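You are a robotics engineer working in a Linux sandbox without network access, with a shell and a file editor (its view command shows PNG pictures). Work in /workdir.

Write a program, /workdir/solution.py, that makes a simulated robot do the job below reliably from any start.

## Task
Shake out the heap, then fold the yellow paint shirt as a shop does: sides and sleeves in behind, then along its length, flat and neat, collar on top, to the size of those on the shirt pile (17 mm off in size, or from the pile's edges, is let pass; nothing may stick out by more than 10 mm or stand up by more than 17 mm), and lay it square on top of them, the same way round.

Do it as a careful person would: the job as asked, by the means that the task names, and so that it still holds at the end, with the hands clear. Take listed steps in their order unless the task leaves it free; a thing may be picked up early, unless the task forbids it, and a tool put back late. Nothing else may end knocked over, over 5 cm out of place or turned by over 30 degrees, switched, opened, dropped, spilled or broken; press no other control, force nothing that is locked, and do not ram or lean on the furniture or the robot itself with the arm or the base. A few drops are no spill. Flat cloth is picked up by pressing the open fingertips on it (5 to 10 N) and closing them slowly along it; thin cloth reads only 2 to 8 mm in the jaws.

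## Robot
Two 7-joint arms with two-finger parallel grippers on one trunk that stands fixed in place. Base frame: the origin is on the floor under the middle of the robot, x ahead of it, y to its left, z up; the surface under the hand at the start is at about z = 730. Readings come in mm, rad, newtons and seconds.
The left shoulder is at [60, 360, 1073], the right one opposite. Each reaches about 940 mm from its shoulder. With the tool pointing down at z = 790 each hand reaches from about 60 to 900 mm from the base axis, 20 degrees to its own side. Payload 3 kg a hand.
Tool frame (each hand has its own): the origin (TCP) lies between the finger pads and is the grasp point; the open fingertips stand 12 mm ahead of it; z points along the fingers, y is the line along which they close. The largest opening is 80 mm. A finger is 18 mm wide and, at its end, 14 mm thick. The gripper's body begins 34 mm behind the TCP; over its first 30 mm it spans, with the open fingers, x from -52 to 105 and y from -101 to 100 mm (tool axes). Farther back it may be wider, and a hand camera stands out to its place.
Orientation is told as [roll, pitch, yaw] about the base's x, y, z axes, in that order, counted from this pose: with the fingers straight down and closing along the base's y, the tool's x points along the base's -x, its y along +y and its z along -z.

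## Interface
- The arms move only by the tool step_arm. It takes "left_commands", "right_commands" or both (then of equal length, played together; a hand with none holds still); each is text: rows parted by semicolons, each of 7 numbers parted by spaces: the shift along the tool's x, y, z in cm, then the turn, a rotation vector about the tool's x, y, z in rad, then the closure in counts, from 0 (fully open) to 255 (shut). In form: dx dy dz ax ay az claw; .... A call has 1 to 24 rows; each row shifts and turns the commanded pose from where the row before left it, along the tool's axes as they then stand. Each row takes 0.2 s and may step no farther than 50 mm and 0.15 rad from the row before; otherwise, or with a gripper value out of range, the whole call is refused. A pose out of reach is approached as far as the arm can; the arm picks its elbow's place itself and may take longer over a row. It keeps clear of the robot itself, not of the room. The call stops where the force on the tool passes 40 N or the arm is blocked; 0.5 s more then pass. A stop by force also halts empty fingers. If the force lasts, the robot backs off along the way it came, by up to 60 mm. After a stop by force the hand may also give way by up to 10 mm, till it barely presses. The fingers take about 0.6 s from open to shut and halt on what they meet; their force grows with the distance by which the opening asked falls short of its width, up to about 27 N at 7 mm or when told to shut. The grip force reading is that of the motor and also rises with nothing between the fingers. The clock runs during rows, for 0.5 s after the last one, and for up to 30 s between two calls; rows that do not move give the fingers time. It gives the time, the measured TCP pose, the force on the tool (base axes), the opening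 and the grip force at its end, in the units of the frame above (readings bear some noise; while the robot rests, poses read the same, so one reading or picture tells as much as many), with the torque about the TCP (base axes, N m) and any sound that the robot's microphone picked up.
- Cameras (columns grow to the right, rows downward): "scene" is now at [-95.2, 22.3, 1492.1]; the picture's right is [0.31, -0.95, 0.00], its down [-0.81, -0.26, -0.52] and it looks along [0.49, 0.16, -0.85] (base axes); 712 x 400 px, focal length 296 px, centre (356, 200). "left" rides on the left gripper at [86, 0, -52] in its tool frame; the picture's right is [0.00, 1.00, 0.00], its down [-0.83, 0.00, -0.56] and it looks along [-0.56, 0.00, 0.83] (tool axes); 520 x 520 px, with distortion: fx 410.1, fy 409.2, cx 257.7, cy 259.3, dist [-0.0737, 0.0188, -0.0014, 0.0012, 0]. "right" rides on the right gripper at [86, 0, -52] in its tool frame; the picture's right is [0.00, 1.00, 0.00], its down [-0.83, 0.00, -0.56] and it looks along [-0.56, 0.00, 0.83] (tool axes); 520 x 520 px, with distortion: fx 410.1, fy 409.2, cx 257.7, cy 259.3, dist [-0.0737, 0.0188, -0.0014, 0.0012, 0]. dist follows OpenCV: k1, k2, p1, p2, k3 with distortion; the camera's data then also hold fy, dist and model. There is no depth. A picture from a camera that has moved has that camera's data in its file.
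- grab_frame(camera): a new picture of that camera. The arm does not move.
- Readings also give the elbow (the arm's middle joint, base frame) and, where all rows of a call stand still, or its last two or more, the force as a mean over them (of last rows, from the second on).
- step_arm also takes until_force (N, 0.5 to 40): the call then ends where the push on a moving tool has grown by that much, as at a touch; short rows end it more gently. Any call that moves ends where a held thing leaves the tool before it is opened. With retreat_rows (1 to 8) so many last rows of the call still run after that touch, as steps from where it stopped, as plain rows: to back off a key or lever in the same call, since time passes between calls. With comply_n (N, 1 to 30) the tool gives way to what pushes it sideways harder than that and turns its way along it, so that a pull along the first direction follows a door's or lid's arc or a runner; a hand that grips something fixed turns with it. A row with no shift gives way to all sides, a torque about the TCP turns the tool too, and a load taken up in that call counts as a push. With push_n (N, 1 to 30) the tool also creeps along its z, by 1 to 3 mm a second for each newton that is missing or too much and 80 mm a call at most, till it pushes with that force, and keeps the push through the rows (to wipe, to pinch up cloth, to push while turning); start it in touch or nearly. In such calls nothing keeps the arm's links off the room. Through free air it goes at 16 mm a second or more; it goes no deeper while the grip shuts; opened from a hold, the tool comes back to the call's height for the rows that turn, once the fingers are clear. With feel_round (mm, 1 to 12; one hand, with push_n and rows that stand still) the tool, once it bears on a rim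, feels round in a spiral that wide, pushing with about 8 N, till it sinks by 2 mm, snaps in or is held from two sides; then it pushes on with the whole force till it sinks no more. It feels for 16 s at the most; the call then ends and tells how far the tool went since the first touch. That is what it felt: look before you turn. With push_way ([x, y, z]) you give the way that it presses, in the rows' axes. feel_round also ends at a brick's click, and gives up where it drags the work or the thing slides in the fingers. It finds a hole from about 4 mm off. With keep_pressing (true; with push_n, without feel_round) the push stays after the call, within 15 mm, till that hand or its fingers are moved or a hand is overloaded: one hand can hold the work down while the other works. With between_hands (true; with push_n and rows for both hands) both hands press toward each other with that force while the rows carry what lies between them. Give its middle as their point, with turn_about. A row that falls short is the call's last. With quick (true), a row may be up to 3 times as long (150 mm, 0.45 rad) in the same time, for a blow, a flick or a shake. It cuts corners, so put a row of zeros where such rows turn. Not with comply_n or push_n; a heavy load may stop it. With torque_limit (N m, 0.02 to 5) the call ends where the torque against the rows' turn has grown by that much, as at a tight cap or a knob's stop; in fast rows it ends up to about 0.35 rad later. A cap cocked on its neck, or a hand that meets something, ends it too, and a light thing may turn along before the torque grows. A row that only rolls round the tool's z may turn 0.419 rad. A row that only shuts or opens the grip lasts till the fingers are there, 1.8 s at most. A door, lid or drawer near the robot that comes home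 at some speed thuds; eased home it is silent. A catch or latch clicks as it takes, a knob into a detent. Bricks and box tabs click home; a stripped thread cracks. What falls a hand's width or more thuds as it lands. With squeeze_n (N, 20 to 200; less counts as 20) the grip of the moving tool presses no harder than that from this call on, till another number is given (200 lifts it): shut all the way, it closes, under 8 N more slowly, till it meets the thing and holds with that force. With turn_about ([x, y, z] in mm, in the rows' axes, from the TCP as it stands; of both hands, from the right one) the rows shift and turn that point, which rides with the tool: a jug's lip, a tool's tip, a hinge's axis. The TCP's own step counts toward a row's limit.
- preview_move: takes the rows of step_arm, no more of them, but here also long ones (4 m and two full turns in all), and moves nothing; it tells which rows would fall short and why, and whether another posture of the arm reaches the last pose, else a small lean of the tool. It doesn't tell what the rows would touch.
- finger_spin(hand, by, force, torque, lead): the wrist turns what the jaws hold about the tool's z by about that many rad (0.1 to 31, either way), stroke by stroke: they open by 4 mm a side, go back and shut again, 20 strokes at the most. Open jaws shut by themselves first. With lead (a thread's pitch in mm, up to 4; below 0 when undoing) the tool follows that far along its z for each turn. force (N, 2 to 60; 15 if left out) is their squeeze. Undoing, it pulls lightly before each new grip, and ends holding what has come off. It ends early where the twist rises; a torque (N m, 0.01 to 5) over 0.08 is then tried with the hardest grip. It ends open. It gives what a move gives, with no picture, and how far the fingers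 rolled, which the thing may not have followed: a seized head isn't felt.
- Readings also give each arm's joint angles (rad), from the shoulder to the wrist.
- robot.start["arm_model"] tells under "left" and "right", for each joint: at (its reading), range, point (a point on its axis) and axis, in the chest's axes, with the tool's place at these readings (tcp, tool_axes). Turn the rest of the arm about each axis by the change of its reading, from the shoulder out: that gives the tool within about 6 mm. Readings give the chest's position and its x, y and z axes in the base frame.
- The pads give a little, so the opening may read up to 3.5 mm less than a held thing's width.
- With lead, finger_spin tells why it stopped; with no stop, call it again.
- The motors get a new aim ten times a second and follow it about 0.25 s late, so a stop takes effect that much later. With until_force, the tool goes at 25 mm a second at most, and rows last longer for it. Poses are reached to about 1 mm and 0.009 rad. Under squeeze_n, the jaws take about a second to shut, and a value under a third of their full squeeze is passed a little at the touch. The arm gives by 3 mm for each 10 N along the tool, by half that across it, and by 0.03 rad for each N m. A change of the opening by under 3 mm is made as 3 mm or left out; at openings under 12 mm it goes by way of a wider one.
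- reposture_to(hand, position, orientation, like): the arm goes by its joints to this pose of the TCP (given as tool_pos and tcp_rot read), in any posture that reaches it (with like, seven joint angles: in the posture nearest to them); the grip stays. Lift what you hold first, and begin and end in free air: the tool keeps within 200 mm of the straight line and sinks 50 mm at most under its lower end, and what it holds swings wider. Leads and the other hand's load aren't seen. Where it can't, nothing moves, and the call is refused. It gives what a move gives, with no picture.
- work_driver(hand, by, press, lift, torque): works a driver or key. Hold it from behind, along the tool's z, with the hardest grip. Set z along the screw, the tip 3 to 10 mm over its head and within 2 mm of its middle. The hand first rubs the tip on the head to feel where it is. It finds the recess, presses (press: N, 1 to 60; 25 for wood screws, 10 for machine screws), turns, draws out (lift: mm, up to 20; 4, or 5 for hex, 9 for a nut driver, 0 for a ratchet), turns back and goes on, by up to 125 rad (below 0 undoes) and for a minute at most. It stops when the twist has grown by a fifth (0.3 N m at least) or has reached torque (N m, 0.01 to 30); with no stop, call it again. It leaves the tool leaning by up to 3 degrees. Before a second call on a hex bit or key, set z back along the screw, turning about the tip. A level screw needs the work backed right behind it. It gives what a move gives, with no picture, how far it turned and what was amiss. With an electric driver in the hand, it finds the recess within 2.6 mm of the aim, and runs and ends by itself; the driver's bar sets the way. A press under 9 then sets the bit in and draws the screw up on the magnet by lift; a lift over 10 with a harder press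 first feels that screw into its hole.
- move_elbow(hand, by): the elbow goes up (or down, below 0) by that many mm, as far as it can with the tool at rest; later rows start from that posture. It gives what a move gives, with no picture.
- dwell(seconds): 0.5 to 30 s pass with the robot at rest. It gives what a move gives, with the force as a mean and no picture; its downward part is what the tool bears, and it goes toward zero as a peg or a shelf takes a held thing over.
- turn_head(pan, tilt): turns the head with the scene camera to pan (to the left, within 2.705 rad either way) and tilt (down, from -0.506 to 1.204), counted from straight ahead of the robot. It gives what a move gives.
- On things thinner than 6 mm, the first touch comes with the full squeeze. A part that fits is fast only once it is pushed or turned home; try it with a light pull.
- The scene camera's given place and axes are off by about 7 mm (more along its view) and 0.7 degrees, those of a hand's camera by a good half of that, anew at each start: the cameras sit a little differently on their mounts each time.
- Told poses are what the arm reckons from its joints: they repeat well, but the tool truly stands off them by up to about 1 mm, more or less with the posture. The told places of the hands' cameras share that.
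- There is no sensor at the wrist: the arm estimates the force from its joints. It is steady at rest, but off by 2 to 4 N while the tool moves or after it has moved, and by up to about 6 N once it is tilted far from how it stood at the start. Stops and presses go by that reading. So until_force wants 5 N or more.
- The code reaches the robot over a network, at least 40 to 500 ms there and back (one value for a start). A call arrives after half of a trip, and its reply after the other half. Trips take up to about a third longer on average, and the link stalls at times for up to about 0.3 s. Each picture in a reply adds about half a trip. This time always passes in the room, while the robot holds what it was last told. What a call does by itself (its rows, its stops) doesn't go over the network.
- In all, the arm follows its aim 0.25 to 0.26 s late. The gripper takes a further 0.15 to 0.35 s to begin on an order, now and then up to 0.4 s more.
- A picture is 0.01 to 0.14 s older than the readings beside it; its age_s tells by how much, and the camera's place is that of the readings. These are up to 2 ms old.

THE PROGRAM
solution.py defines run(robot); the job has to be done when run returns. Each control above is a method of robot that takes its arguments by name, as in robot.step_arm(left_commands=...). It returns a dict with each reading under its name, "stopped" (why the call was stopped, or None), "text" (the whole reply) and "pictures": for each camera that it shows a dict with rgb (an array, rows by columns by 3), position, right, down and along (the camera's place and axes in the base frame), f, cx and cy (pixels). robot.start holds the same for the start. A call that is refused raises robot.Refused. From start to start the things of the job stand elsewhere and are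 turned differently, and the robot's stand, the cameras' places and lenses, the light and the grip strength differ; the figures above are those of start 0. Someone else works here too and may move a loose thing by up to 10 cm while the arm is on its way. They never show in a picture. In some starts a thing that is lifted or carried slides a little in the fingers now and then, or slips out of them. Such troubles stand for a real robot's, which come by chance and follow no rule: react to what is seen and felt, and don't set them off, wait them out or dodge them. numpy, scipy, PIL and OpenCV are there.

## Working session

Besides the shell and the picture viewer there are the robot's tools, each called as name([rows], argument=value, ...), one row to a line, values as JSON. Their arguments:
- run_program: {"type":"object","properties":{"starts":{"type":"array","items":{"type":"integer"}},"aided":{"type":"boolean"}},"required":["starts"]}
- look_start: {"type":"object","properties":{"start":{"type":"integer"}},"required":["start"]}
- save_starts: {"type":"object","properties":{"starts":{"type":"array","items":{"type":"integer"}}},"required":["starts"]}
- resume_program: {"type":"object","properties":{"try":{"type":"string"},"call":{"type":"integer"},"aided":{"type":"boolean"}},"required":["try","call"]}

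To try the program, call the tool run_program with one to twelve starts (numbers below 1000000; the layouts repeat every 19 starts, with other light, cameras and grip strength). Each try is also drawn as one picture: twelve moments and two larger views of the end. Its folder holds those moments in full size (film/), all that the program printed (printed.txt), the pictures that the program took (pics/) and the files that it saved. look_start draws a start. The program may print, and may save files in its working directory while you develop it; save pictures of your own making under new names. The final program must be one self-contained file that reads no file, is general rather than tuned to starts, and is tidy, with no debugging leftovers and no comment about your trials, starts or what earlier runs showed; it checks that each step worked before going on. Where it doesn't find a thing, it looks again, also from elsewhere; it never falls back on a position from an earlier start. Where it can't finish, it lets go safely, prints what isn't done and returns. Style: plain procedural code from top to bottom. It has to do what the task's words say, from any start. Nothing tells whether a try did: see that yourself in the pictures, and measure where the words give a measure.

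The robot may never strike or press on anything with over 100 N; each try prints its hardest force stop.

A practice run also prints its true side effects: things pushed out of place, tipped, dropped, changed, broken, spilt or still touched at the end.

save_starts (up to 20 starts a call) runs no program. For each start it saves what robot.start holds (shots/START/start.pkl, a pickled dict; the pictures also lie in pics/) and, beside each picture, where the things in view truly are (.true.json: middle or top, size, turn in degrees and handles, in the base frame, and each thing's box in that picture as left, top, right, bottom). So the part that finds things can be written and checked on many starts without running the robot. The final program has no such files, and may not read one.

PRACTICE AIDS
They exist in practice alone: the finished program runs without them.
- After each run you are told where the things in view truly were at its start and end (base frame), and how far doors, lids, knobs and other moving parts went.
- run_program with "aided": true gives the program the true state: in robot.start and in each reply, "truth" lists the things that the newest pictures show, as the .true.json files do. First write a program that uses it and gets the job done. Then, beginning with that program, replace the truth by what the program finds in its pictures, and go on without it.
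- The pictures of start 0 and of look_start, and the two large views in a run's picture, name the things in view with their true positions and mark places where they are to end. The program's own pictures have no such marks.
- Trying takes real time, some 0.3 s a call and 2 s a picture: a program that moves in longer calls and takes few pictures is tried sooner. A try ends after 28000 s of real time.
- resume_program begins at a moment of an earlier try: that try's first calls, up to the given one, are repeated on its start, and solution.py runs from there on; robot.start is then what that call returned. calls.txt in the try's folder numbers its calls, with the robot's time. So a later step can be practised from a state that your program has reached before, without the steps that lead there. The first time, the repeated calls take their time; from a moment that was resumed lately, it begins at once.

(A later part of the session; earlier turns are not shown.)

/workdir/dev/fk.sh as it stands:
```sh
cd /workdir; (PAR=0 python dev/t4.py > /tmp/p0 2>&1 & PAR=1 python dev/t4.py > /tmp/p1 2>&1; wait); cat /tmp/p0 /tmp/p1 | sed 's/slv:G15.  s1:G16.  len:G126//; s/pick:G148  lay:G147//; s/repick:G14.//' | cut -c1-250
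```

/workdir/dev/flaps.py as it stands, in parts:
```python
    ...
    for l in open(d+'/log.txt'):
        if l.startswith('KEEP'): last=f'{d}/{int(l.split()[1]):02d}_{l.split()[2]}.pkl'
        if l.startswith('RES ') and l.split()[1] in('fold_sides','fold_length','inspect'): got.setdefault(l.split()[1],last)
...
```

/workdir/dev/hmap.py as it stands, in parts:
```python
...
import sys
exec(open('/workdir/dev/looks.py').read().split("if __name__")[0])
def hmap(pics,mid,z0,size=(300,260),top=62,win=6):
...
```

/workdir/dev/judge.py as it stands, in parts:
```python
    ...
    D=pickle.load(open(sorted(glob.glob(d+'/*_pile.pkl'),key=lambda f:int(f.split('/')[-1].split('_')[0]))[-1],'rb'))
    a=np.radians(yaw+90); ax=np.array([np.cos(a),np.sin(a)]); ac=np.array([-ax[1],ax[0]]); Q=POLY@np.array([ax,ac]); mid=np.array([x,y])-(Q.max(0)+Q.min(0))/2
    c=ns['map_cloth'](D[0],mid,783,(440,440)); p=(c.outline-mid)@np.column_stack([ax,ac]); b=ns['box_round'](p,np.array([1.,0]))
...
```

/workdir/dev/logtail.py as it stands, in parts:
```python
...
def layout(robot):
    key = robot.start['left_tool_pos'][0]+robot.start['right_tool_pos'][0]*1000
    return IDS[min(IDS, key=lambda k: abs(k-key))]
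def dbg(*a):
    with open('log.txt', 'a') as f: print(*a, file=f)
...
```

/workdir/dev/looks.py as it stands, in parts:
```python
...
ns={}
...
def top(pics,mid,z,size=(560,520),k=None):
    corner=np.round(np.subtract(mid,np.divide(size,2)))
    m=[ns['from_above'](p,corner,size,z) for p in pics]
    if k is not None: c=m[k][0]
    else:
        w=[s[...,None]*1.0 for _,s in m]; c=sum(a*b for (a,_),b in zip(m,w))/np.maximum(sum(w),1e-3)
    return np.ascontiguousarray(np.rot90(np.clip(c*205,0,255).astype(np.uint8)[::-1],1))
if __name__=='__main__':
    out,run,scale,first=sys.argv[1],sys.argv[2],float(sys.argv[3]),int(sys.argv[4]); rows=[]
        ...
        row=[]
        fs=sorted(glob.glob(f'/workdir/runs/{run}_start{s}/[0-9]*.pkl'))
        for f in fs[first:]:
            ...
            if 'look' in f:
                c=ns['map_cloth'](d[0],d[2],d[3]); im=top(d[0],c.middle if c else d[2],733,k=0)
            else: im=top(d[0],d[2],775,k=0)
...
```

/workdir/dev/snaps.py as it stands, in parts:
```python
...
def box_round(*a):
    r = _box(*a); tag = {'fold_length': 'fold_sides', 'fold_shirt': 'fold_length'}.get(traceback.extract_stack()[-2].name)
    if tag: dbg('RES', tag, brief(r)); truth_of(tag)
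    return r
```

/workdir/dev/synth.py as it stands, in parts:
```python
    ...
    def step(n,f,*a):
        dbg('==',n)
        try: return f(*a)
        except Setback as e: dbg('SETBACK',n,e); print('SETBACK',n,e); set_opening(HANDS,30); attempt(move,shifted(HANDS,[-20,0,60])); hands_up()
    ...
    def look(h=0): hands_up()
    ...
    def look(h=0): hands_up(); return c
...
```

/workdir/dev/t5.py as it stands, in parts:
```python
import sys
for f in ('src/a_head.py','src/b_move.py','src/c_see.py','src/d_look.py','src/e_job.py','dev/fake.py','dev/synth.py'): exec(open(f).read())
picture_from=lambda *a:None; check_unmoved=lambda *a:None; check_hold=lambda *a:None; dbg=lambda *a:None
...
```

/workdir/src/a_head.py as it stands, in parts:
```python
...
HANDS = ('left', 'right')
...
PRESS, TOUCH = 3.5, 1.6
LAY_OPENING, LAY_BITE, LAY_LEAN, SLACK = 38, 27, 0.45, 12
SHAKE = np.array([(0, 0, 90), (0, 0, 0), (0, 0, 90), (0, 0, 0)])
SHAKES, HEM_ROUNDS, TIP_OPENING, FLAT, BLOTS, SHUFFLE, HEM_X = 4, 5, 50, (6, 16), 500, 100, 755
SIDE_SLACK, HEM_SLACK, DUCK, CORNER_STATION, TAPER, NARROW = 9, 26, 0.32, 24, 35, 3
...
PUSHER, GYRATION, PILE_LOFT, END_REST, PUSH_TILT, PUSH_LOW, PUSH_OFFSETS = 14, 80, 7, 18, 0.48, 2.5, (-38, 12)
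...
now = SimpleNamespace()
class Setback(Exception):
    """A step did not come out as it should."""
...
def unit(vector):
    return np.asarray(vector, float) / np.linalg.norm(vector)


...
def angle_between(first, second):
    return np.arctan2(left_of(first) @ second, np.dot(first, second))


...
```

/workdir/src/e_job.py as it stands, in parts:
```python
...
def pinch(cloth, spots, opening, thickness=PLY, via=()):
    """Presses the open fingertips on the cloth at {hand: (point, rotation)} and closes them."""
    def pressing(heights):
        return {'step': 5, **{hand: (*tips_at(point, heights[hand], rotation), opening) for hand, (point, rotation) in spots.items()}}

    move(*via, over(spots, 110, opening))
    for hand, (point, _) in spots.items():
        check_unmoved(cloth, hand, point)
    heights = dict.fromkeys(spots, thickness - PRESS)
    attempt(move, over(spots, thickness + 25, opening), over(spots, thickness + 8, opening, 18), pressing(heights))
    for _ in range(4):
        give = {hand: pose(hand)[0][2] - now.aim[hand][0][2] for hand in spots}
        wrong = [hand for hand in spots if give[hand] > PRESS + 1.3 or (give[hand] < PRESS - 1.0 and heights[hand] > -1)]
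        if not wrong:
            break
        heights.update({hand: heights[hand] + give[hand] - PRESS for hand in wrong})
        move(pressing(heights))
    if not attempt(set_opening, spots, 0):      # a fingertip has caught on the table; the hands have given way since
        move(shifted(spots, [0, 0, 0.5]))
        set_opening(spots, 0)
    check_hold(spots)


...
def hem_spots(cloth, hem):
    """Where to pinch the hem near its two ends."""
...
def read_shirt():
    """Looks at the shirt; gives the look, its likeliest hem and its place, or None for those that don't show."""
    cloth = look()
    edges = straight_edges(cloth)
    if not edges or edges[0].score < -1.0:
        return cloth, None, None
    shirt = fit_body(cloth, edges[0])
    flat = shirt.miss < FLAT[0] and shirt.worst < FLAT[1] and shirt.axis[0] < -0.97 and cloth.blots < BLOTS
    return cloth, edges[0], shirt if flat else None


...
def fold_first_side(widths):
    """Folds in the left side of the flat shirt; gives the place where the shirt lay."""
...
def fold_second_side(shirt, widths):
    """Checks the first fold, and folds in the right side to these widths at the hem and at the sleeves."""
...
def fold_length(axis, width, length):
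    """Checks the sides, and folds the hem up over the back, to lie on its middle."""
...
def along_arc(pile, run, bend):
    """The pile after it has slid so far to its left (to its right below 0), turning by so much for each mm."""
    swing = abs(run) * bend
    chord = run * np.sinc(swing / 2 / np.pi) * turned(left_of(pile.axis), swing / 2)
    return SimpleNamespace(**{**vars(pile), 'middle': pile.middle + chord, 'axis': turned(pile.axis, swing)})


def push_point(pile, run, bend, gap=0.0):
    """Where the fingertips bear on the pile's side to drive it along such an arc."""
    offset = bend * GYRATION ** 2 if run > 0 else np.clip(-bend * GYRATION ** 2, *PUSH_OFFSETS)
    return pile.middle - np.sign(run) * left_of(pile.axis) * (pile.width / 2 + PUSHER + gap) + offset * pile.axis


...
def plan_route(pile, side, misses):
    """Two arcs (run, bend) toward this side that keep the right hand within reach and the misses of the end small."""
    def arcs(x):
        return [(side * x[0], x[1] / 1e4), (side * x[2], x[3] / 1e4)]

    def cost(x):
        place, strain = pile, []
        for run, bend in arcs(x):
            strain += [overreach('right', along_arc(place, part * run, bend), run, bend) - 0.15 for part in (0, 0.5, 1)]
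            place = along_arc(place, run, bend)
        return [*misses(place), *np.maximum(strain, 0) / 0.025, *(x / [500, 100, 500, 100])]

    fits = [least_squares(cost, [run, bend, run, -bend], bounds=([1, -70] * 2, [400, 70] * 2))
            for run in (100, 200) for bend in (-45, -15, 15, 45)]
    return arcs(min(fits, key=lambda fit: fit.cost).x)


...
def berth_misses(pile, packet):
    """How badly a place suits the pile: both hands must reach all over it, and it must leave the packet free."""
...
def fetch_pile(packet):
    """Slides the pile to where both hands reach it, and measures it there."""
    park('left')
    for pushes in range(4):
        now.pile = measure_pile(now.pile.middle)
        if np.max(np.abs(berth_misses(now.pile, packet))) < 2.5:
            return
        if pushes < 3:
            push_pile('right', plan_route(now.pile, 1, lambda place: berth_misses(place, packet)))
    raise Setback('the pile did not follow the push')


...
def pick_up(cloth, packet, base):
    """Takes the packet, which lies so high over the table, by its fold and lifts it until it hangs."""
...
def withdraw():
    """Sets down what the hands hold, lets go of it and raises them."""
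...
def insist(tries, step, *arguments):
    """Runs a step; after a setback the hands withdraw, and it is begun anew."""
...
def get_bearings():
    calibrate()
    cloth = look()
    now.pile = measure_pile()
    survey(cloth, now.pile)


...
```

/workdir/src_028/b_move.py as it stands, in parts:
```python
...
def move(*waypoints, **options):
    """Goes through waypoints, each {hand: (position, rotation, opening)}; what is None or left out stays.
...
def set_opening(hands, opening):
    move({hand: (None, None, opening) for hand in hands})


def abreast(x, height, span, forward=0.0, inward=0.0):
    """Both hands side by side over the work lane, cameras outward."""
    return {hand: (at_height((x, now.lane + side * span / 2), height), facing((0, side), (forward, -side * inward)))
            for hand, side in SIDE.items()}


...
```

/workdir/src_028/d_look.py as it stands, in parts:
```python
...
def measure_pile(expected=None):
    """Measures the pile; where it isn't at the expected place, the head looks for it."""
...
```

View /tmp/j.png

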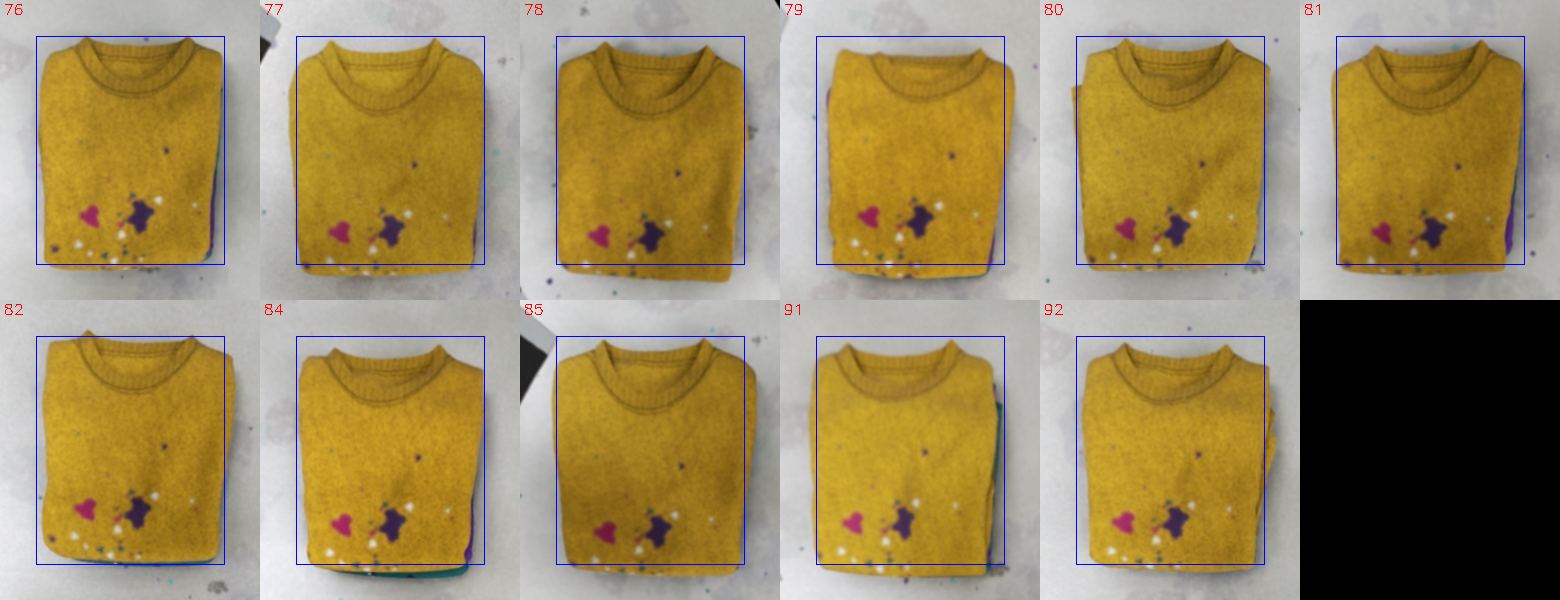

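```bash
cd /workdir && python - <<'EOF'
import glob,re,ast,numpy as np
POLY=np.array([(-114.5,94.5),(80,94.5),(114.5,55),(114.5,-55),(80,-94.5),(-114.5,-94.5)])
rows=[]
for d in glob.glob('runs/02[489]_start*'):
    T=None
    for l in open(d+'/log.txt'):
        if l.startswith('TRUTH ['): T=ast.literal_eval(l[6:])
        if l.startswith('RES read_pile {') and T:
            r=ast.literal_eval(l[14:]); P=[t for t in T if 'purple' in t['name']]; Tl=[t for t in T if 'teal' in t['name']]
            if not P: continue
            P=P[0]; a=np.radians(P['yaw']+90); ax=np.array([np.cos(a),np.sin(a)]); M=np.column_stack([ax,[-ax[1],ax[0]]]); Q=POLY@M.T
            rows.append((P['yaw']+90,*((np.array(P['centre'][:2])-r['middle'])@M),*((Q.max(0)+Q.min(0))/2@M),np.degrees(np.arctan2(*r['axis'][::-1]))-P['yaw']-90,r['length'],r['width']))
R=np.array(rows)
for lo in range(-40,40,8):
    m=(R[:,0]>=lo)&(R[:,0]<lo+8)
    if m.any(): print(m.sum(),np.round(R[m].mean(0),1),np.round(R[m,1:3].std(0),1))
print([t for t in T if 'purple' in t['name']])
EOF
n=$(grep -n "^== fetch_pile" runs/030_start83/log.txt | head -1 | cut -d: -f1); m=$(grep -n "^== withdraw" runs/030_start83/log.txt | head -1 | cut -d: -f1); sed -n "$n,${m}p" runs/030_start83/log.txt | grep -v "grab_frame\|KEEP\|TRUTH\|box_round\|^\[" | cut -c1-175 | head -70
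```

```text
11 [-2.190e+01  1.600e+00 -4.000e-01 -9.200e+00  3.200e+00 -1.000e-01
  2.206e+02  1.812e+02] [1.2 0.6]
12 [-1.250e+01  5.000e-01 -1.000e-01 -5.000e+00  2.700e+00  3.000e-01
  2.200e+02  1.806e+02] [1.2 0.7]
6 [ -5.    0.8   0.6  -1.8   1.3   0.5 219.5 180. ] [0.3 0.4]
30 [ 4.900e+00  1.700e+00 -8.000e-01 -1.800e+00 -1.300e+00  2.000e-01
  2.189e+02  1.806e+02] [1.1 1. ]
27 [ 1.000e+01  2.200e+00  2.000e-01 -3.900e+00 -2.300e+00  4.000e-01
  2.202e+02  1.797e+02] [1.  1.3]
9 [ 18.1   2.7  -0.3  -7.5  -3.2  -0.3 218.8 180. ] [0.9 0.7]
7 [ 31.    1.1   0.  -13.3  -2.4   1.4 220.6 180.3] [1.2 0.8]
6 [ 34.    2.2   0.8 -14.5  -1.8   0.8 220.8 180.3] [0.5 1.2]
[{'name': 'folded purple paint shirt', 'centre': [812.0, -539.0, 761.0], 'size': [189.0, 229.0, 21.0], 'yaw': -113.0, 'tilt': 0, 'foot_top_z': [751.0, 772.0]}]
== fetch_pile 118
     l [499.6, 259.9, 1130.4] aim [ 559.5  149.8 1150. ] F [2.6, 2.3, -1.9] w 0.0 q [ 0.1 -0.3  0.1  2.3  0.   1.2 -1.4] ey 355.9
     r [560.0, -249.0, 1150.4] aim [ 560.2 -249.4 1150.3] F [-0.6, -1.7, -1.1] w 0.0 q [-1.4  0.5  1.9  2.  -0.6  1.5 -0.9] ey -460.1
     r [633.5, -530.3, 1074.7] aim [ 633.3 -529.7 1075.1] F [-1.0, -1.0, 1.0] w 0.0 q [-1.6  0.6  1.6  2.  -1.1  1.2 -1.2] ey -550.3
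     r [632.5, -393.3, 1058.9] aim [ 632.3 -392.1 1058.9] F [0.0, -1.7, 1.8] w 0.0 q [-1.1  0.4  1.4  2.1 -1.2  1.4 -0.8] ey -442.0
RES read_pile {'middle': [690.2, -539.5], 'axis': [0.967, -0.254], 'length': 221.3, 'width': 181.4, 'height': 34.0}
== plan_route 123
RES plan_route [(np.float64(156.07049521240424), np.float64(0.006355473810343232)), (np.float64(138.34563359569532), np.float64(-0.004988139142938584))]
== push_pile 123
     r [699.1, -670.3, 770.8] aim [ 697.8 -670.5  771. ] F [-0.7, -0.4, 0.9] w 79.9 q [-1.2  1.3  1.   1.4 -1.1  1.1 -1.3] ey -619.8
     r [700.4, -664.8, 745.9] aim [ 699.3 -664.7  746. ] F [-0.6, 0.3, 1.1] w 79.9 q [-1.1  1.3  1.   1.4 -1.1  1.  -1.3] ey -617.0
     r [761.3, -518.7, 746.5] aim [ 761.1 -517.9  746. ] F [-1.4, -0.6, 0.2] w 79.9 q [-0.9  1.4  1.   1.3 -1.2  1.1 -1.7] ey -566.7
     r [755.5, -444.5, 745.9] aim [ 755.2 -444.5  746. ] F [-0.6, -0.6, 1.2] w 79.9 q [-0.9  1.3  1.   1.4 -1.2  1.1 -1.9] ey -555.0
     r [764.9, -455.0, 745.8] aim [ 764.6 -454.8  746. ] F [-1.2, 0.8, 1.0] w 79.9 q [-0.8  1.4  1.   1.4 -1.2  1.1 -1.9] ey -551.1
     r [711.6, -503.1, 745.8] aim [ 710.7 -503.5  746. ] F [-2.5, 0.1, -0.5] w 79.9 q [-1.   1.3  1.   1.6 -1.3  1.1 -1.9] ey -597.1
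     r [602.6, -413.7, 745.6] aim [ 601.1 -414.2  746. ] F [-0.1, -1.3, -0.4] w 79.9 q [-1.2  1.1  1.   2.1 -1.4  0.9 -1.1] ey -610.1
     r [577.1, -373.9, 745.5] aim [ 576.1 -374.6  746. ] F [0.3, -1.7, 1.5] w 79.9 q [-1.1  1.1  1.   2.2 -1.4  0.9 -0.8] ey -603.0
     r [578.1, -388.1, 745.9] aim [ 576.7 -388.6  746. ] F [-0.6, 0.9, 0.6] w 79.9 q [-1.2  1.1  1.   2.2 -1.4  0.9 -0.8] ey -606.1
     r [578.7, -396.6, 876.0] aim [ 577.  -396.6  876. ] F [-1.3, 0.7, 0.5] w 79.9 q [-1.4  0.9  1.3  2.2 -1.1  1.  -1. ] ey -601.0
RES push_pile None
     r [604.2, -314.6, 1068.7] aim [ 603.3 -315.  1068.5] F [-1.4, 0.0, 0.5] w 0.0 q [-1.3  0.7  1.7  2.  -0.8  1.4 -0.9] ey -523.1
     r [603.4, -175.9, 1078.4] aim [ 603.3 -176.1 1078.5] F [-1.1, -1.8, 0.1] w 0.0 q [-0.5  0.6  1.3  1.7 -1.   1.8 -0.7] ey -382.8
RES read_pile {'middle': [566.8, -268.4], 'axis': [0.992, 0.123], 'length': 221.0, 'width': 182.4, 'height': 34.0}
== plan_route 137
RES plan_route [(np.float64(1.0000000000000002), np.float64(0.0013546027387026068)), (np.float64(1.0000000000000002), np.float64(0.0014009595533989619))]
== push_pile 137
     r [591.6, -391.1, 770.5] aim [ 590.7 -391.6  771. ] F [-1.0, -0.1, 1.1] w 79.9 q [-1.2  1.   1.1  2.1 -1.3  0.9 -1. ] ey -598.1
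     r [590.4, -385.2, 746.0] aim [ 590.  -385.7  746. ] F [-0.9, -1.0, 1.7] w 79.9 q [-1.1  1.   1.   2.1 -1.3  0.8 -0.9] ey -595.0
     r [588.4, -371.1, 746.1] aim [ 588.3 -370.7  746. ] F [-1.0, -2.2, 0.1] w 79.9 q [-1.1  1.   1.   2.1 -1.3  0.8 -0.9] ey -590.0
     r [590.7, -384.9, 745.5] aim [ 590.  -384.6  746. ] F [-1.1, 0.0, 0.2] w 79.9 q [-1.1  1.1  1.   2.1 -1.3  0.9 -0.9] ey -596.2
     r [590.6, -385.2, 745.7] aim [ 590.3 -384.6  746. ] F [-1.3, -0.6, 0.0] w 79.9 q [-1.1  1.1  1.   2.1 -1.3  0.9 -0.9] ey -596.1
     r [589.6, -369.7, 746.1] aim [ 588.6 -369.7  746. ] F [-1.5, -1.7, 0.4] w 79.9 q [-1.1  1.1  1.   2.1 -1.3  0.9 -0.9] ey -591.1
     r [590.5, -383.4, 746.0] aim [ 590.4 -383.6  746. ] F [-2.4, 0.4, 0.4] w 79.9 q [-1.1  1.   1.   2.1 -1.3  0.8 -0.9] ey -594.9
     r [592.2, -392.1, 875.6] aim [ 591.4 -391.5  876. ] F [-0.9, -0.5, -0.5] w 79.9 q [-1.3  0.9  1.3  2.2 -1.1  1.  -1.1] ey -590.0
RES push_pile None
     r [567.1, -314.5, 1067.2] aim [ 566.5 -313.7 1068.2] F [-1.9, -0.3, 0.1] w 0.0 q [-1.5  0.6  1.8  2.1 -0.8  1.4 -0.9] ey -522.9
     r [567.0, -174.7, 1078.5] aim [ 566.5 -174.8 1078.6] F [-0.2, -1.5, -0.1] w 0.0 q [-0.6  0.4  1.3  1.8 -0.8  1.7 -0.7] ey -378.1
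RES read_pile {'middle': [564.5, -263.7], 'axis': [0.987, 0.161], 'length': 220.4, 'width': 181.5, 'height': 36.0}
== plan_route 149
RES plan_route [(np.float64(1.0000000004498935), np.float64(0.0002449989647092232)), (np.float64(1.0000000001033171), np.float64(0.00028795134354627096))]
== push_pile 149
     r [586.4, -386.5, 771.0] aim [ 586.2 -386.6  771. ] F [-2.3, -0.6, 0.9] w 79.9 q [-1.1  0.9  1.   2.2 -1.2  0.8 -1. ] ey -578.9
     r [585.4, -380.5, 746.1] aim [ 585.2 -380.6  746. ] F [-0.8, 0.2, 1.1] w 79.9 q [-1.1  1.   0.9  2.1 -1.3  0.8 -1. ] ey -577.0
     r [583.5, -365.9, 746.0] aim [ 582.8 -365.8  746. ] F [-1.4, 0.1, 0.0] w 79.9 q [-1.   1.   0.9  2.2 -1.3  0.8 -1. ] ey -570.9
     r [585.4, -379.1, 745.9] aim [ 585.1 -379.6  746. ] F [-2.2, 1.3, -1.4] w 79.9 q [-1.   1.   0.9  2.1 -1.2  0.8 -1. ] ey -575.2
     r [585.5, -379.2, 746.0] aim [ 585.4 -379.6  746. ] F [-2.1, 1.2, -1.3] w 79.9 q [-1.   1.   0.9  2.1 -1.2  0.8 -1. ] ey -575.2
     r [583.3, -364.3, 745.8] aim [ 583.  -364.8  746. ] F [-1.5, 0.2, -0.3] w 79.9 q [-1.   1.   0.9  2.2 -1.3  0.8 -1. ] ey -573.0
     r [585.6, -378.1, 746.0] aim [ 585.2 -378.6  746. ] F [-1.8, 1.2, 0.0] w 79.9 q [-1.   1.   0.9  2.1 -1.3  0.8 -1. ] ey -576.2
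     r [587.3, -386.1, 876.0] aim [ 586.5 -386.5  876. ] F [-0.2, -0.8, 0.6] w 79.9 q [-1.3  0.8  1.3  2.2 -1.   0.9 -1.1] ey -566.9
RES push_pile None
     r [564.6, -310.6, 1067.5] aim [ 564.2 -310.7 1067.7] F [-1.5, -0.4, 0.4] w 0.0 q [-1.5  0.5  1.8  2.2 -0.7  1.3 -1. ] ey -498.1
     r [564.2, -171.4, 1078.9] aim [ 564.2 -171.8 1078.9] F [-2.1, -0.1, 1.6] w 0.0 q [-0.6  0.4  1.2  1.8 -0.8  1.6 -0.7] ey -367.0
RES read_pile {'middle': [561.4, -258.1], 'axis': [0.981, 0.192], 'length': 220.8, 'width': 181.9, 'height': 35.0}
SETBACK fetch_pile the pile did not follow the push
== withdraw 161
```

```bash
cd /workdir && sed -i 's/mid=np.array(\[x,y\])-(Q.max(0)+Q.min(0))\/2/mid=np.array([x,y])/' dev/judge.py && python dev/judge.py /tmp/j.png 030 76:667,-525,-83 77:649,-431,-59 78:579,-496,-123 79:722,-519,-57 80:647,-492,-77 81:554,-439,-95 82:724,-492,-81 84:823,-490,-79 85:587,-499,-60 91:823,-534,-102 92:743,-581,-82 | sed 's/w \[.*own \[[^]]*\]//' ; cat > dev/fetch.py <<'EOF'
import glob,re,ast,sys,numpy as np
exec(''.join(open(f).read() for f in sorted(glob.glob('/workdir/src/[a-e]_*.py'))))
rows=[]
for d in sorted(sum([glob.glob(f'runs/{r}_start*') for r in sys.argv[1:]],[])):
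    on=False; p=None; arcs=None
    for l in open(d+'/log.txt'):
        if l.startswith('== fetch_pile'): on=True
        if not on: continue
        if l.startswith('RES read_pile {'):
            r=ast.literal_eval(l[14:]); q=SimpleNamespace(middle=np.array(r['middle']),axis=unit(r['axis']))
            if arcs:
                e=p
                for a in arcs: e=along_arc(e,*a)
                rows.append((arcs[0][1]*1e4,d[5:],np.round(p.middle),round(np.degrees(np.arctan2(*p.axis[::-1]))),[(round(a),round(b*1e4)) for a,b in arcs],np.round(e.middle),np.round(q.middle-e.middle),round(np.degrees(angle_between(e.axis,q.axis))))); break
            p=q
        if l.startswith('RES plan_route'): v=[float(x) for x in re.findall(r'float64\(([^)]*)\)',l)]; arcs=[v[:2],v[2:]]
for r in sorted(rows,key=lambda r:r[0]): print(*r[1:])
EOF
python dev/fetch.py 029 030
```

```text
76 over c/f/l/r [-1.  4. -0. -4.] box 232x184 -0deg  [ 2.8  3.2 -1.4 -3.3]
77 over c/f/l/r [ 9. -1.  5. -3.] box 235x191 1deg  [10.3 -2.   5.1 -1.6]
78 over c/f/l/r [ 5.  3. -2.  6.] box 234x194 -2deg  [ 7.  -0.9  2.1  1.3]
79 over c/f/l/r [ -0.  -1. -10.   9.] box 228x188 0deg  [ 3.7 -0.4 -9.3  7. ]
80 over c/f/l/r [0. 2. 6. 3.] box 232x197 -0deg  [1.6 1.9 5.9 1.8]
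81 over c/f/l/r [-5.  9.  1.  1.] box 230x190 3deg  [-0.8  5.6  3.8 -3.8]
82 over c/f/l/r [ 5. -5. -4.  9.] box 227x193 -3deg  [ 8.9 -6.7 -3.3  3.8]
84 over c/f/l/r [-6.  3. -2. -2.] box 225x186 1deg  [-4.8  1.9 -3.5 -2.5]
85 over c/f/l/r [ 9. -1.  6.  9.] box 237x204 -0deg  [10.3 -2.2  7.8  4.2]
91 over c/f/l/r [-3.  7.  1. -4.] box 234x186 2deg  [ 1.3  5.1 -1.  -3.8]
92 over c/f/l/r [-6.  4. -9. 10.] box 227x190 -1deg  [-1.7  1.  -1.1  3.1]
030_start85 [ 591. -508.] 33 [(147, -70), (104, 46)] [ 603. -267.] [8. 3.] 3
030_start81 [ 545. -449.] -5 [(101, -46), (110, 49)] [ 604. -250.] [-8.  4.] 5
029_start5 [ 546. -449.] -5 [(100, -45), (111, 48)] [ 604. -249.] [-9.  3.] 5
030_start77 [ 654. -439.] 32 [(163, -33), (33, -7)] [ 607. -251.] [1. 3.] 5
029_start1 [ 656. -439.] 32 [(153, -31), (65, -13)] [ 605. -231.] [-1.  2.] 4
029_start11 [ 631. -424.] 19 [(104, -21), (71, -14)] [ 605. -252.] [-3.  3.] 4
030_start84 [ 818. -499.] 12 [(21, -11), (400, 0)] [739. -85.] [5. 5.] 3
029_start3 [ 726. -532.] 36 [(122, -4), (180, -31)] [ 604. -262.] [2. 2.] 3
030_start80 [ 646. -500.] 13 [(102, 3), (119, -14)] [ 600. -284.] [1. 1.] 4
030_start79 [ 726. -531.] 34 [(118, 3), (173, -33)] [ 602. -273.] [3. 3.] 4
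030_start76 [ 664. -535.] 8 [(140, 9), (152, -17)] [ 614. -248.] [-1.  3.] 3
029_start16 [ 738. -593.] 9 [(178, 27), (189, -33)] [ 610. -255.] [1. 5.] 4
029_start18 [ 613. -482.] -9 [(119, 28), (92, -12)] [ 603. -272.] [-5.  4.] 4
030_start92 [ 737. -596.] 9 [(179, 28), (189, -33)] [ 607. -258.] [ 3. -0.] 4
030_start91 [ 810. -537.] -22 [(250, 29), (221, -5)] [751. -81.] [2. 4.] 3
030_start78 [ 578. -507.] -33 [(162, 41), (100, -7)] [ 611. -253.] [-12.   4.] 5
029_start6 [ 728. -507.] 9 [(138, 42), (147, -49)] [ 614. -251.] [1. 4.] 4
030_start82 [ 730. -505.] 10 [(137, 45), (146, -52)] [ 611. -255.] [2. 4.] 4
029_start7 [ 692. -539.] -15 [(160, 60), (143, -47)] [ 608. -259.] [-23.   1.] 5
030_start83 [ 690. -540.] -15 [(156, 64), (138, -50)] [ 603. -269.] [-36.   0.] 4
029_start13 [ 662. -500.] -21 [(152, 70), (87, -70)] [ 605. -278.] [-24.   2.] 5
```

```bash
cd /workdir && cat > dev/rounds.py <<'EOF'
"""usage: rounds.py out run scale first-tag starts... : the looks of spread_out after the first line with this tag, with what was done"""
import sys,re
exec(open('/workdir/dev/looks.py').read().split("if __name__")[0])
out,run,scale,tag=sys.argv[1],sys.argv[2],float(sys.argv[3]),sys.argv[4]; rows=[]; N=int(1570/(600*scale))
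for s in sys.argv[5:]:
    d=f'/workdir/runs/{run}_start{s}'; on=False; tiles=[]; last=None; sc=None; fit=''; kind=''
    for l in open(d+'/log.txt'):
        if l.startswith(tag): on=True
        if l.startswith('KEEP'): last=f'{d}/{int(l.split()[1]):02d}_{l.split()[2]}.pkl'; fit=''; sc=''
        if l.startswith('RES straight_edges'): m=re.search(r"'score': (-?[0-9.]+)",l); sc=float(m.group(1)) if m else -9
        if l.startswith('RES fit_body'): fit=' '.join(str(round(float(v))) for v in re.findall(r"'(?:miss|worst)': ([0-9.]+)",l))
        if l.startswith('== lay_by'): kind=l[10].upper()
        if on and l.startswith(('== shake_and_lay','== turn_round','== draw_out','== trail_out','FLAT','MESS')) and 'look' in last:
            D=pickle.load(open(last,'rb')); c=ns['map_cloth'](D[0],D[2],D[3]); mid=(c.outline.min(0)+c.outline.max(0))/2
            corner=np.round(mid-300); m=[ns['from_above'](p,corner,(600,600),733) for p in D[0]]
            im=np.where(m[0][1][...,None],m[0][0],m[1][0]); im=np.ascontiguousarray(np.rot90(np.clip(im*205,0,255).astype(np.uint8)[::-1],1))
            im=cv2.resize(im,None,fx=scale,fy=scale,interpolation=cv2.INTER_AREA)
            cv2.putText(im,f"{s}:{last.split('/')[-1][:-9]} {'R' if 'turn' in l else 'OK' if 'draw' in l or 'FLAT' in l else 'tr' if 'trail' in l else 'mess' if 'MESS' in l else kind} {sc} {fit}",(3,12),0,0.4,(0,0,255),1); tiles.append(im)
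    for k in range(0,len(tiles),N): rows.append(np.hstack(tiles[k:k+N]))
W=max(r.shape[1] for r in rows)
Image.fromarray(np.vstack([np.pad(r,((0,0),(0,W-r.shape[1]),(0,0))) for r in rows])).save(out)
EOF
python dev/rounds.py /tmp/r1.png 030 0.42 SETBACK 83; grep -B3 "! .*force\|stopped" runs/030_start83/log.txt | grep "^\[\|!" | cut -c1-150 | head -20
```

```text
[33] t=48.1 real=318 step_arm  spread_out>lay_by_tips>shake_and_lay
     ! stopped in row 14 (right hand): the force on the tool changed by as much as was asked; the commanded pose now lies on the row's line, as far al
[50] t=74.0 real=526 step_arm  spread_out>lay_by_hem>shake_and_lay
     ! stopped in row 4 (left hand): the force on the tool changed by as much as was asked; the commanded pose now lies on the row's line, as far alon
[227] t=349.3 real=1197 step_arm  return_pile>push_pile>attempt
     ! stopped in row 5 (right hand): the force on the tool passed its limit at 40 N (the readings are from after the stop); the commanded pose is now
[228] t=351.1 real=1213 step_arm  return_pile>push_pile>attempt
     ! stopped in row 6 (right hand): the force on the tool passed its limit at 40 N (the readings are from after the stop); the commanded pose is now
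[229] t=352.6 real=1219 step_arm  return_pile>push_pile>attempt
     ! stopped in row 5 (right hand): the force on the tool passed its limit at 40 N (the readings are from after the stop); the commanded pose is now
[296] t=454.9 real=1713 step_arm  pinch>attempt>set_opening
     ! stopped in row 1 (right hand): the force on the tool passed its limit at 40 N (the readings are from after the stop); the commanded pose is now
[300] t=464.2 real=1789 step_arm  spread_out>lay_by_tips>shake_and_lay
     ! stopped in row 5 (right hand): the force on the tool changed by as much as was asked; the commanded pose now lies on the row's line, as far alo
[332] t=522.3 real=2017 step_arm  spread_out>lay_by_hem>shake_and_lay
     ! stopped in row 5 (left hand): the force on the tool changed by as much as was asked; the commanded pose now lies on the row's line, as far alon
[360] t=570.8 real=2223 step_arm  spread_out>lay_by_hem>shake_and_lay
     ! stopped in row 5 (left hand): the force on the tool changed by as much as was asked; the commanded pose now lies on the row's line, as far alon
[423] t=682.1 real=2754 step_arm  pinch>attempt>set_opening
     ! stopped in row 1 (right hand): the force on the tool passed its limit at 40 N (the readings are from after the stop); the commanded pose is now
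```

View /tmp/r1.png

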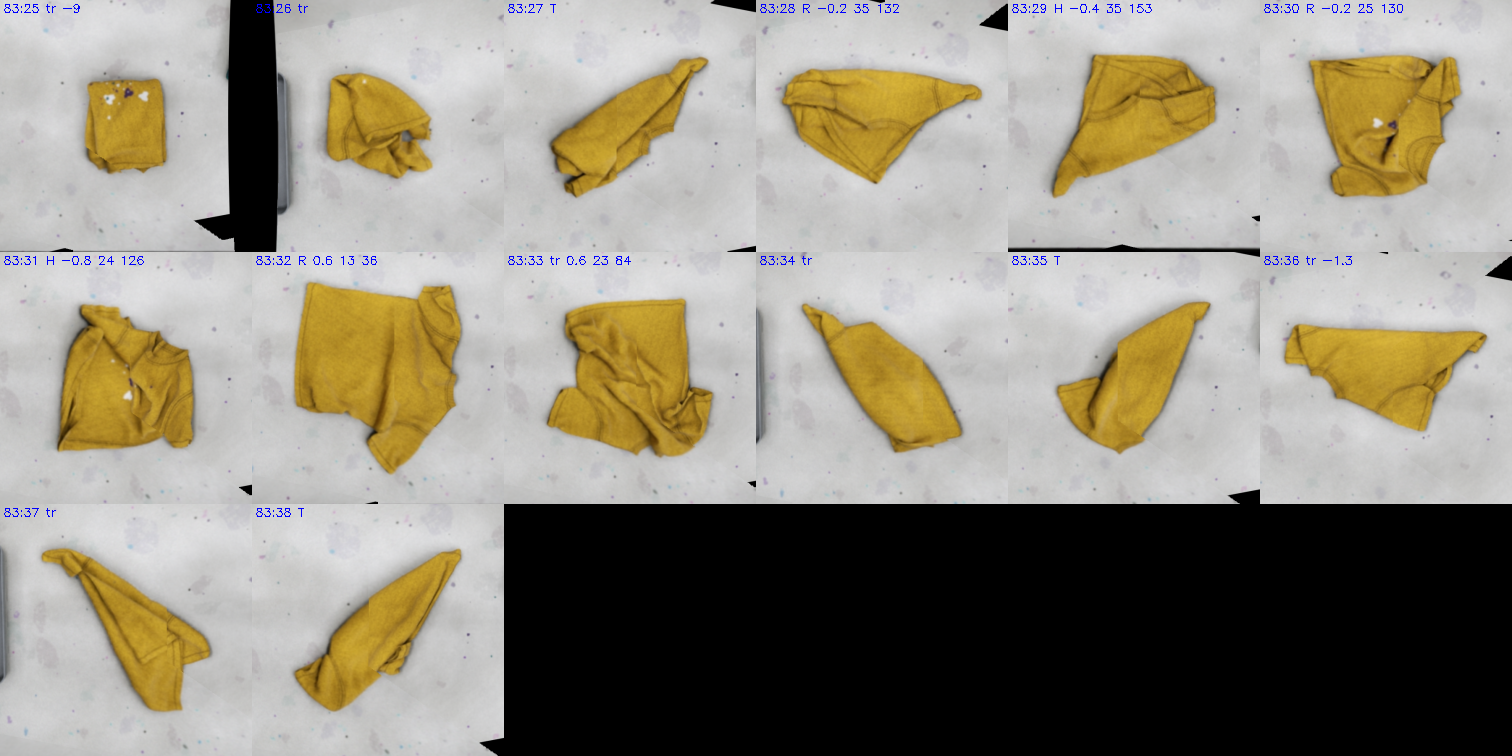

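```bash
cd /workdir && n=$(grep -n "^\[223\]" runs/030_start83/log.txt | cut -d: -f1); sed -n "$((n-4)),$((n+26))p" runs/030_start83/log.txt | grep -v "^\[\|KEEP\|TRUTH" | sed 's/np.float64//g' | cut -c1-130; for k in 296 423; do n=$(grep -n "^\[$k\]" runs/030_start83/log.txt | cut -d: -f1); sed -n "$((n-6)),$((n+9))p" runs/030_start83/log.txt | grep "^\[\|  r \[" | cut -c1-130; done; grep -c "passed its limit" runs/030_start*/log.txt | tr '\n' ' ' | sed 's#runs/030_start##g; s#/log.txt##g'; echo; grep -h "push_pile>attempt" -A1 runs/030_start*/log.txt runs/029_start*/log.txt | grep -B0 " F " | awk '{gsub(/[][,]/," "); if ($8>746.5) printf "%.1f/%.0f ", $4-$8, $12}'
```

```text
     r [497.2, -125.4, 772.1] aim [ 496.3 -124.4  772.3] F [-2.0, -0.7, 1.8] w 79.9 q [-0.3  0.8  0.9  2.2 -1.2  1.1 -0.3] ey -364
     r [500.1, -129.4, 751.1] aim [ 497.8 -130.2  747.3] F [-3.3, -0.1, 14.3] w 79.7 q [-0.2  0.8  0.8  2.1 -1.3  1.1 -0.3] ey -36
     r [512.3, -263.2, 750.7] aim [ 511.1 -265.2  747.3] F [-2.8, 3.8, 11.3] w 79.9 q [-0.5  0.6  0.7  2.4 -1.7  0.8 -0.6] ey -431
     r [535.6, -319.7, 751.0] aim [ 534.5 -321.9  747.3] F [-3.4, 2.2, 10.5] w 79.9 q [-0.6  0.6  0.6  2.4 -1.9  0.6 -0.8] ey -455
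     r [526.9, -313.7, 750.7] aim [ 523.7 -313.   747.3] F [0.2, -3.4, 11.6] w 79.9 q [-0.6  0.6  0.7  2.4 -1.9  0.7 -0.7] ey -455
     r [549.1, -283.9, 750.9] aim [ 547.8 -283.7  747.3] F [-2.2, -1.9, 9.6] w 79.7 q [-0.6  0.7  0.7  2.3 -1.8  0.7 -0.8] ey -445
     r [568.0, -293.0, 751.0] aim [ 676.1 -349.6  747.3] F [-1.1, -0.2, 2.0] w 79.9 q [-0.6  0.7  0.7  2.3 -1.8  0.7 -0.8] ey -449
     ! stopped in row 5 (right hand): the force on the tool passed its limit at 40 N (the readings are from after the stop); the c
     r [590.8, -296.8, 751.1] aim [ 688.5 -362.7  746.3] F [-2.7, -3.0, 1.7] w 79.9 q [-0.5  0.7  0.7  2.2 -1.7  0.7 -0.8] ey -446
     ! stopped in row 6 (right hand): the force on the tool passed its limit at 40 N (the readings are from after the stop); the c
     r [607.6, -301.8, 750.9] aim [ 703.2 -381.9  745.3] F [-0.6, -1.1, 1.0] w 79.9 q [-0.5  0.7  0.7  2.1 -1.6  0.8 -0.8] ey -445
     ! stopped in row 5 (right hand): the force on the tool passed its limit at 40 N (the readings are from after the stop); the c
     r [603.3, -295.6, 745.1] aim [ 602.8 -295.2  744.3] F [0.5, -3.8, 4.3] w 79.9 q [-0.5  0.8  0.7  2.1 -1.6  0.8 -0.8] ey -441.
     r [597.9, -288.2, 873.1] aim [ 598.2 -288.7  874.3] F [-0.7, -1.4, 1.9] w 79.9 q [-0.7  0.4  0.9  2.3 -1.2  0.8 -1. ] ey -421
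RES push_pile None
== track_pile 231
     l [500.1, 259.9, 1130.1] aim [ 500.2  259.7 1130.1] F [1.7, -1.0, -1.9] w 0.0 q [ 0.1 -0.3  0.1  2.3  0.   1.2 -1.4] ey 354.2
     r [598.1, -288.2, 874.2] aim [ 598.1 -288.5  873.9] F [-0.9, -1.1, 2.2] w 79.9 q [-0.7  0.4  0.9  2.3 -1.2  0.8 -1. ] ey -420
[294] t=453.2 real=1701 step_arm  spread_out>lay_by_tips>pinch
     r [714.5, -270.8, 743.4] aim [ 715.5 -270.   743.8] F [-1.4, 0.2, 1.4] w 49.8 q [-0.6  1.2  0.9  1.6 -1.1  1.  -1.4] ey -492.
[295] t=453.9 real=1706 step_arm  spread_out>lay_by_tips>pinch
     r [715.0, -270.6, 742.4] aim [ 715.5 -270.   739.9] F [-2.1, -0.4, 5.7] w 49.8 q [-0.6  1.2  0.9  1.6 -1.1  0.9 -1.4] ey -491
[296] t=454.9 real=1713 step_arm  pinch>attempt>set_opening
     r [715.4, -269.9, 742.6] aim [ 715.5 -270.   739.9] F [-1.6, 0.1, 2.0] w 11.1 q [-0.6  1.2  0.9  1.6 -1.1  0.9 -1.4] ey -491.
[297] t=456.9 real=1732 step_arm  spread_out>lay_by_tips>pinch
     r [715.2, -270.1, 742.6] aim [ 715.4 -269.9  743.1] F [-1.5, 0.3, 1.6] w 4.8 q [-0.6  1.2  0.9  1.6 -1.1  0.9 -1.4] ey -491.1
[298] t=457.7 real=1738 step_arm  lay_by_tips>pinch>set_opening
     r [715.2, -270.1, 742.6] aim [ 715.4 -269.9  743.1] F [-1.6, 0.3, 1.7] w 4.8 q [-0.6  1.2  0.9  1.6 -1.1  0.9 -1.4] ey -491.1
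[421] t=680.2 real=2739 step_arm  spread_out>lay_by_tips>pinch
     r [710.4, -277.4, 744.4] aim [ 710.7 -276.7  744.1] F [-1.5, -0.5, 0.3] w 50.3 q [-0.7  1.2  0.9  1.7 -1.2  1.  -1.5] ey -500
[422] t=680.9 real=2746 step_arm  spread_out>lay_by_tips>pinch
     r [710.3, -277.3, 742.4] aim [ 710.7 -276.7  740.9] F [-1.5, -0.6, 2.0] w 50.4 q [-0.7  1.2  0.9  1.6 -1.2  1.  -1.5] ey -499
[423] t=682.1 real=2754 step_arm  pinch>attempt>set_opening
     r [709.6, -277.5, 742.4] aim [ 710.7 -276.7  740.9] F [-1.2, -1.4, 0.2] w 6.9 q [-0.7  1.2  0.9  1.7 -1.2  1.  -1.5] ey -499.
[424] t=682.8 real=2761 step_arm  spread_out>lay_by_tips>pinch
     r [709.7, -277.5, 742.4] aim [ 709.6 -277.5  742.9] F [-1.1, -1.4, 0.4] w 6.9 q [-0.7  1.2  0.9  1.7 -1.2  1.  -1.5] ey -499.
[425] t=683.6 real=2767 step_arm  lay_by_tips>pinch>set_opening
     r [709.7, -277.5, 742.4] aim [ 709.6 -277.5  742.9] F [-1.3, -1.3, 0.3] w 6.9 q [-0.7  1.2  0.9  1.7 -1.2  1.  -1.5] ey -499.
76:0 77:0 78:0 79:0 80:0 81:0 82:0 83:6 84:0 85:0 91:0 92:0 
0.5/-0 0.2/0 -0.3/1 -0.3/1 -0.4/2 1.2/-0 0.5/0 1.0/-1 -0.5/-1 -0.1/0 -0.7/-1 -0.2/0 0.9/0 -0.4/2 -0.4/2 -0.7/1 1.2/1 0.3/0 -0.1/2 3.4/11 3.7/10 3.7/2 -0.2/2 -0.3/1 -1.0/0 -0.9/0 0.3/3 0.9/0 0.3/-0 0.1/0 0.2/-0 0.7/-1 -0.1/1 0.0/0 0.1/0 -0.4/-2 -0.2/1 0.1/0 1.0/-0 -0.2/2 0.4/-0 0.6/3 0.4/1 0.0/2 -0.1/2 -0.4/1 1.0/-2 0.4/-0 -0.7/1 -0.9/1 -0.8/1 -0.2/1 -0.2/0 1.0/1 0.7/-0 -0.5/-0 0.1/0 0.4/-0 0.2/1 0.8/0 -0.5/0 1.3/-0 0.2/2 0.0/1 1.0/1 0.6/-3 0.8/-2 0.9/-1 1.2/-2 
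```

```bash
cd /workdir && python - <<'EOF'
p='src/e_job.py'; s=open(p).read()
def rep(a,b):
    global s
    assert s.count(a)==1,(s.count(a),a)
    s=s.replace(a,b)
rep('''    heights = dict.fromkeys(spots, thickness - PRESS)
''','''    heights, lowest = dict.fromkeys(spots, thickness - PRESS), min(thickness - PRESS - 0.7, 0.8)
''')
rep("(give[hand] < PRESS - 1.0 and heights[hand] > -1)","(give[hand] < PRESS - 1.0 and heights[hand] > lowest)")
rep("{hand: heights[hand] + give[hand] - PRESS for hand in wrong}","{hand: max(heights[hand] + give[hand] - PRESS, lowest) for hand in wrong}")
rep('''    offset = bend * GYRATION ** 2 if run > 0 else np.clip(-bend * GYRATION ** 2, *PUSH_OFFSETS)
''','''    offset = np.clip(np.sign(run) * bend * GYRATION ** 2, *PUSH_OFFSETS)
''')
rep("[1, -70] * 2, [400, 70] * 2","[1, -65] * 2, [400, 65] * 2")
rep('''    for pushes in range(4):
        now.pile = measure_pile(now.pile.middle)
        if np.max(np.abs(berth_misses(now.pile, packet))) < 2.5:
            return
''','''    for pushes, leeway in enumerate((2.5, 3, 5, 7)):
        now.pile = measure_pile(now.pile.middle)
        if np.max(np.abs(berth_misses(now.pile, packet))) < leeway:
            return
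''')
rep("edges[0].score < -1.0","edges[0].score < HEM_SCORE")
open(p,'w').write(s)
p='src/a_head.py'; s=open(p).read()
rep("SHAKES, HEM_ROUNDS, TIP_OPENING, FLAT, BLOTS, SHUFFLE, HEM_X = 4, 5, 50,","SHAKES, HEM_ROUNDS, HEM_SCORE, TIP_OPENING, FLAT, BLOTS, SHUFFLE, HEM_X = 6, 10, -1.5, 50,")
open(p,'w').write(s)
EOF
for d in runs/02[489]_start* runs/030_start*; do grep -m1 "^RES straight_edges" $d/log.txt | grep -o "score': [-0-9.]*" | head -1 | cut -d' ' -f2; done | sort -n | tr '\n' ' '
cat > dev/v31.py <<'EOF'

class Enough(Exception): pass
_c2 = call
def call(control, **a):
    if now.reading['time_s'] > 800: raise Enough()
    return _c2(control, **a)
def slip_in(name, hands, after):
    """Lets go with these hands in the midst of the next such step."""
    f = globals()[name]
    def g(*a):
        globals()[name] = f; after(*a); set_opening(hands, 30); raise Setback('made slip')
    globals()[name] = g
def mess(kind):
    dbg('MESS', kind, now.reading['time_s'])
    width = now.pile.width - NARROW; widths = np.array([width - TAPER, width])
    half = lambda ends, slack: move({h: ((now.aim[h][0] + ends[h][0]) / 2 + [0, 0, 70],) for h in HANDS})
    if kind == 'hang':
        cloth, hem, _ = read_shirt(); pinch(cloth, hem_spots(cloth, hem), LAY_OPENING)
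        move(abreast(400, 470, 280)); set_opening(['left'], 30); raise Setback('made slip')
    if kind == 'side': slip_in('turn_over', HANDS, half)
    shirt = fold_first_side(widths)
    fold_second_side(shirt, widths)
    if kind == 'strip': raise Setback('made')
    fold_length(shirt.axis, width, now.pile.length)
    cloth = look(9); pick_up(cloth, box_round(cloth.outline, shirt.axis), 0); set_opening(['right'], 30); raise Setback('made slip')
def do_job():
    get_bearings(); k = layout(now.robot); kinds = ['hang', 'side', 'strip', 'packet']
    for n in range(9):
        t = now.reading['time_s']
        insist(4, spread_out); dbg('FLAT', now.reading['time_s'] - t, now.shakes); now.shakes = 1
        try: mess(kinds[(k + n) % 4])
        except Setback: withdraw()
_r2 = run
def run(robot):
    try: _r2(robot)
    except Enough: dbg('ENOUGH')
EOF
dev/mk.sh dev/logtail.py dev/snaps.py dev/v31.py; bash dev/fk.sh | sed 's/slv:G15. //; s/len:G13.//; s/s1:G16.//; s/...:M0.1.//g' | cut -c1-200
```

```text
-4.1 -3.6 -3.5 0 -50 t375           [([666, -536], 8), ([608, -256], 1), [0.0, 0.0, 0.0, 0.0, 0.1], [-0.0, -0.0, 0]]
2 -50 t379           [([579, -509], -33), ([608, -256], 1), [0.0, 0.0, 0.0, 0.0, 0.1], [-0.0, 0.0, 0]]
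4 -50 t372           [([647, -500], 13), ([607, -256], 1), [0.0, 0.0, 0.0, 0.0, 0.1], [-0.0, 0.0, 0]]
6 -50 t399          [([731, -506], 9), ([706, -104], 0), [0.0, 0.0, 0.0, 0.0, 0.0], [-0.0, 0.0, 0]]
8 -50 t400       fetch:G169    insp:G169  pat:G169  ret:G169 M0.08 [([820, -499], 11), ([743, -84], 12), [0.1, 0.0, 0.0, 0.0, 1.0], [0.0, 0.0, 0]]
10 -50 t372           [([583, -479], 0), ([605, -255], 0), [0.0, 0.0, 0.0, 0.0, -0.0], [0.0, -0.0, 0]]
12 -50 t388           [([465, -575], -18), ([605, -255], 0), [0.0, 0.0, 0.0, 0.0, -0.0], [0.0, -0.0, 0]]
14 -50 t373           [([638, -514], 0), ([608, -256], 1), [0.0, 0.0, 0.0, 0.0, 0.1], [-0.0, 0.0, 0]]
16 -50 t404         [([740, -593], 8), ([706, -104], 0), [0.0, 0.0, 0.0, 0.0, 0.0], [-0.0, 0.0, 0]]
18 -50 t373          [([620, -492], 0), ([608, -256], 1), [0.0, 0.0, 0.0, 0.0, 0.1], [-0.0, 0.0, 0]]
1 -30 t373   r2:G166         [([656, -439], 31), ([607, -235], 0), [0.0, 0.0, 0.0, 0.0, 0.0], [-0.0, -0.0, 0]]
3 -50 t382         [([726, -529], 34), ([608, -256], 1), [0.0, 0.0, 0.0, 0.0, 0.1], [-0.0, -0.0, 0]]
5 -50 t376           [([544, -453], -10), ([605, -254], 0), [0.0, 0.1, 0.0, 0.0, -0.0], [0.0, -0.0, 0]]
7 -50 t400           [([691, -539], -15), ([706, -104], 0), [0.0, 0.0, 0.0, 0.0, 0.0], [-0.0, 0.0, 0]]
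9 -50 t381           [([592, -507], 33), ([605, -254], 0), [0.0, 0.1, 0.0, 0.0, -0.0], [0.0, -0.0, 0]]
11 -30 t369   r2:G166         [([634, -423], 19), ([607, -250], 0), [0.0, 0.0, 0.0, 0.0, 0.0], [-0.0, -0.0, 0]]
13 -50 t373         [([663, -508], 20), ([607, -256], 1), [0.0, 0.0, 0.0, 0.0, 0.0], [-0.0, 0.0, 0]]
15 -50 t410         [([812, -539], -23), ([712, -95], 1), [0.0, 0.0, 0.0, 0.0, 0.1], [-8.0, -0.0, 12]]
17 -50 t393           [([507, -568], 25), ([605, -255], 0), [0.0, 0.0, 0.0, 0.0, -0.0], [0.0, -0.0, 0]]
```

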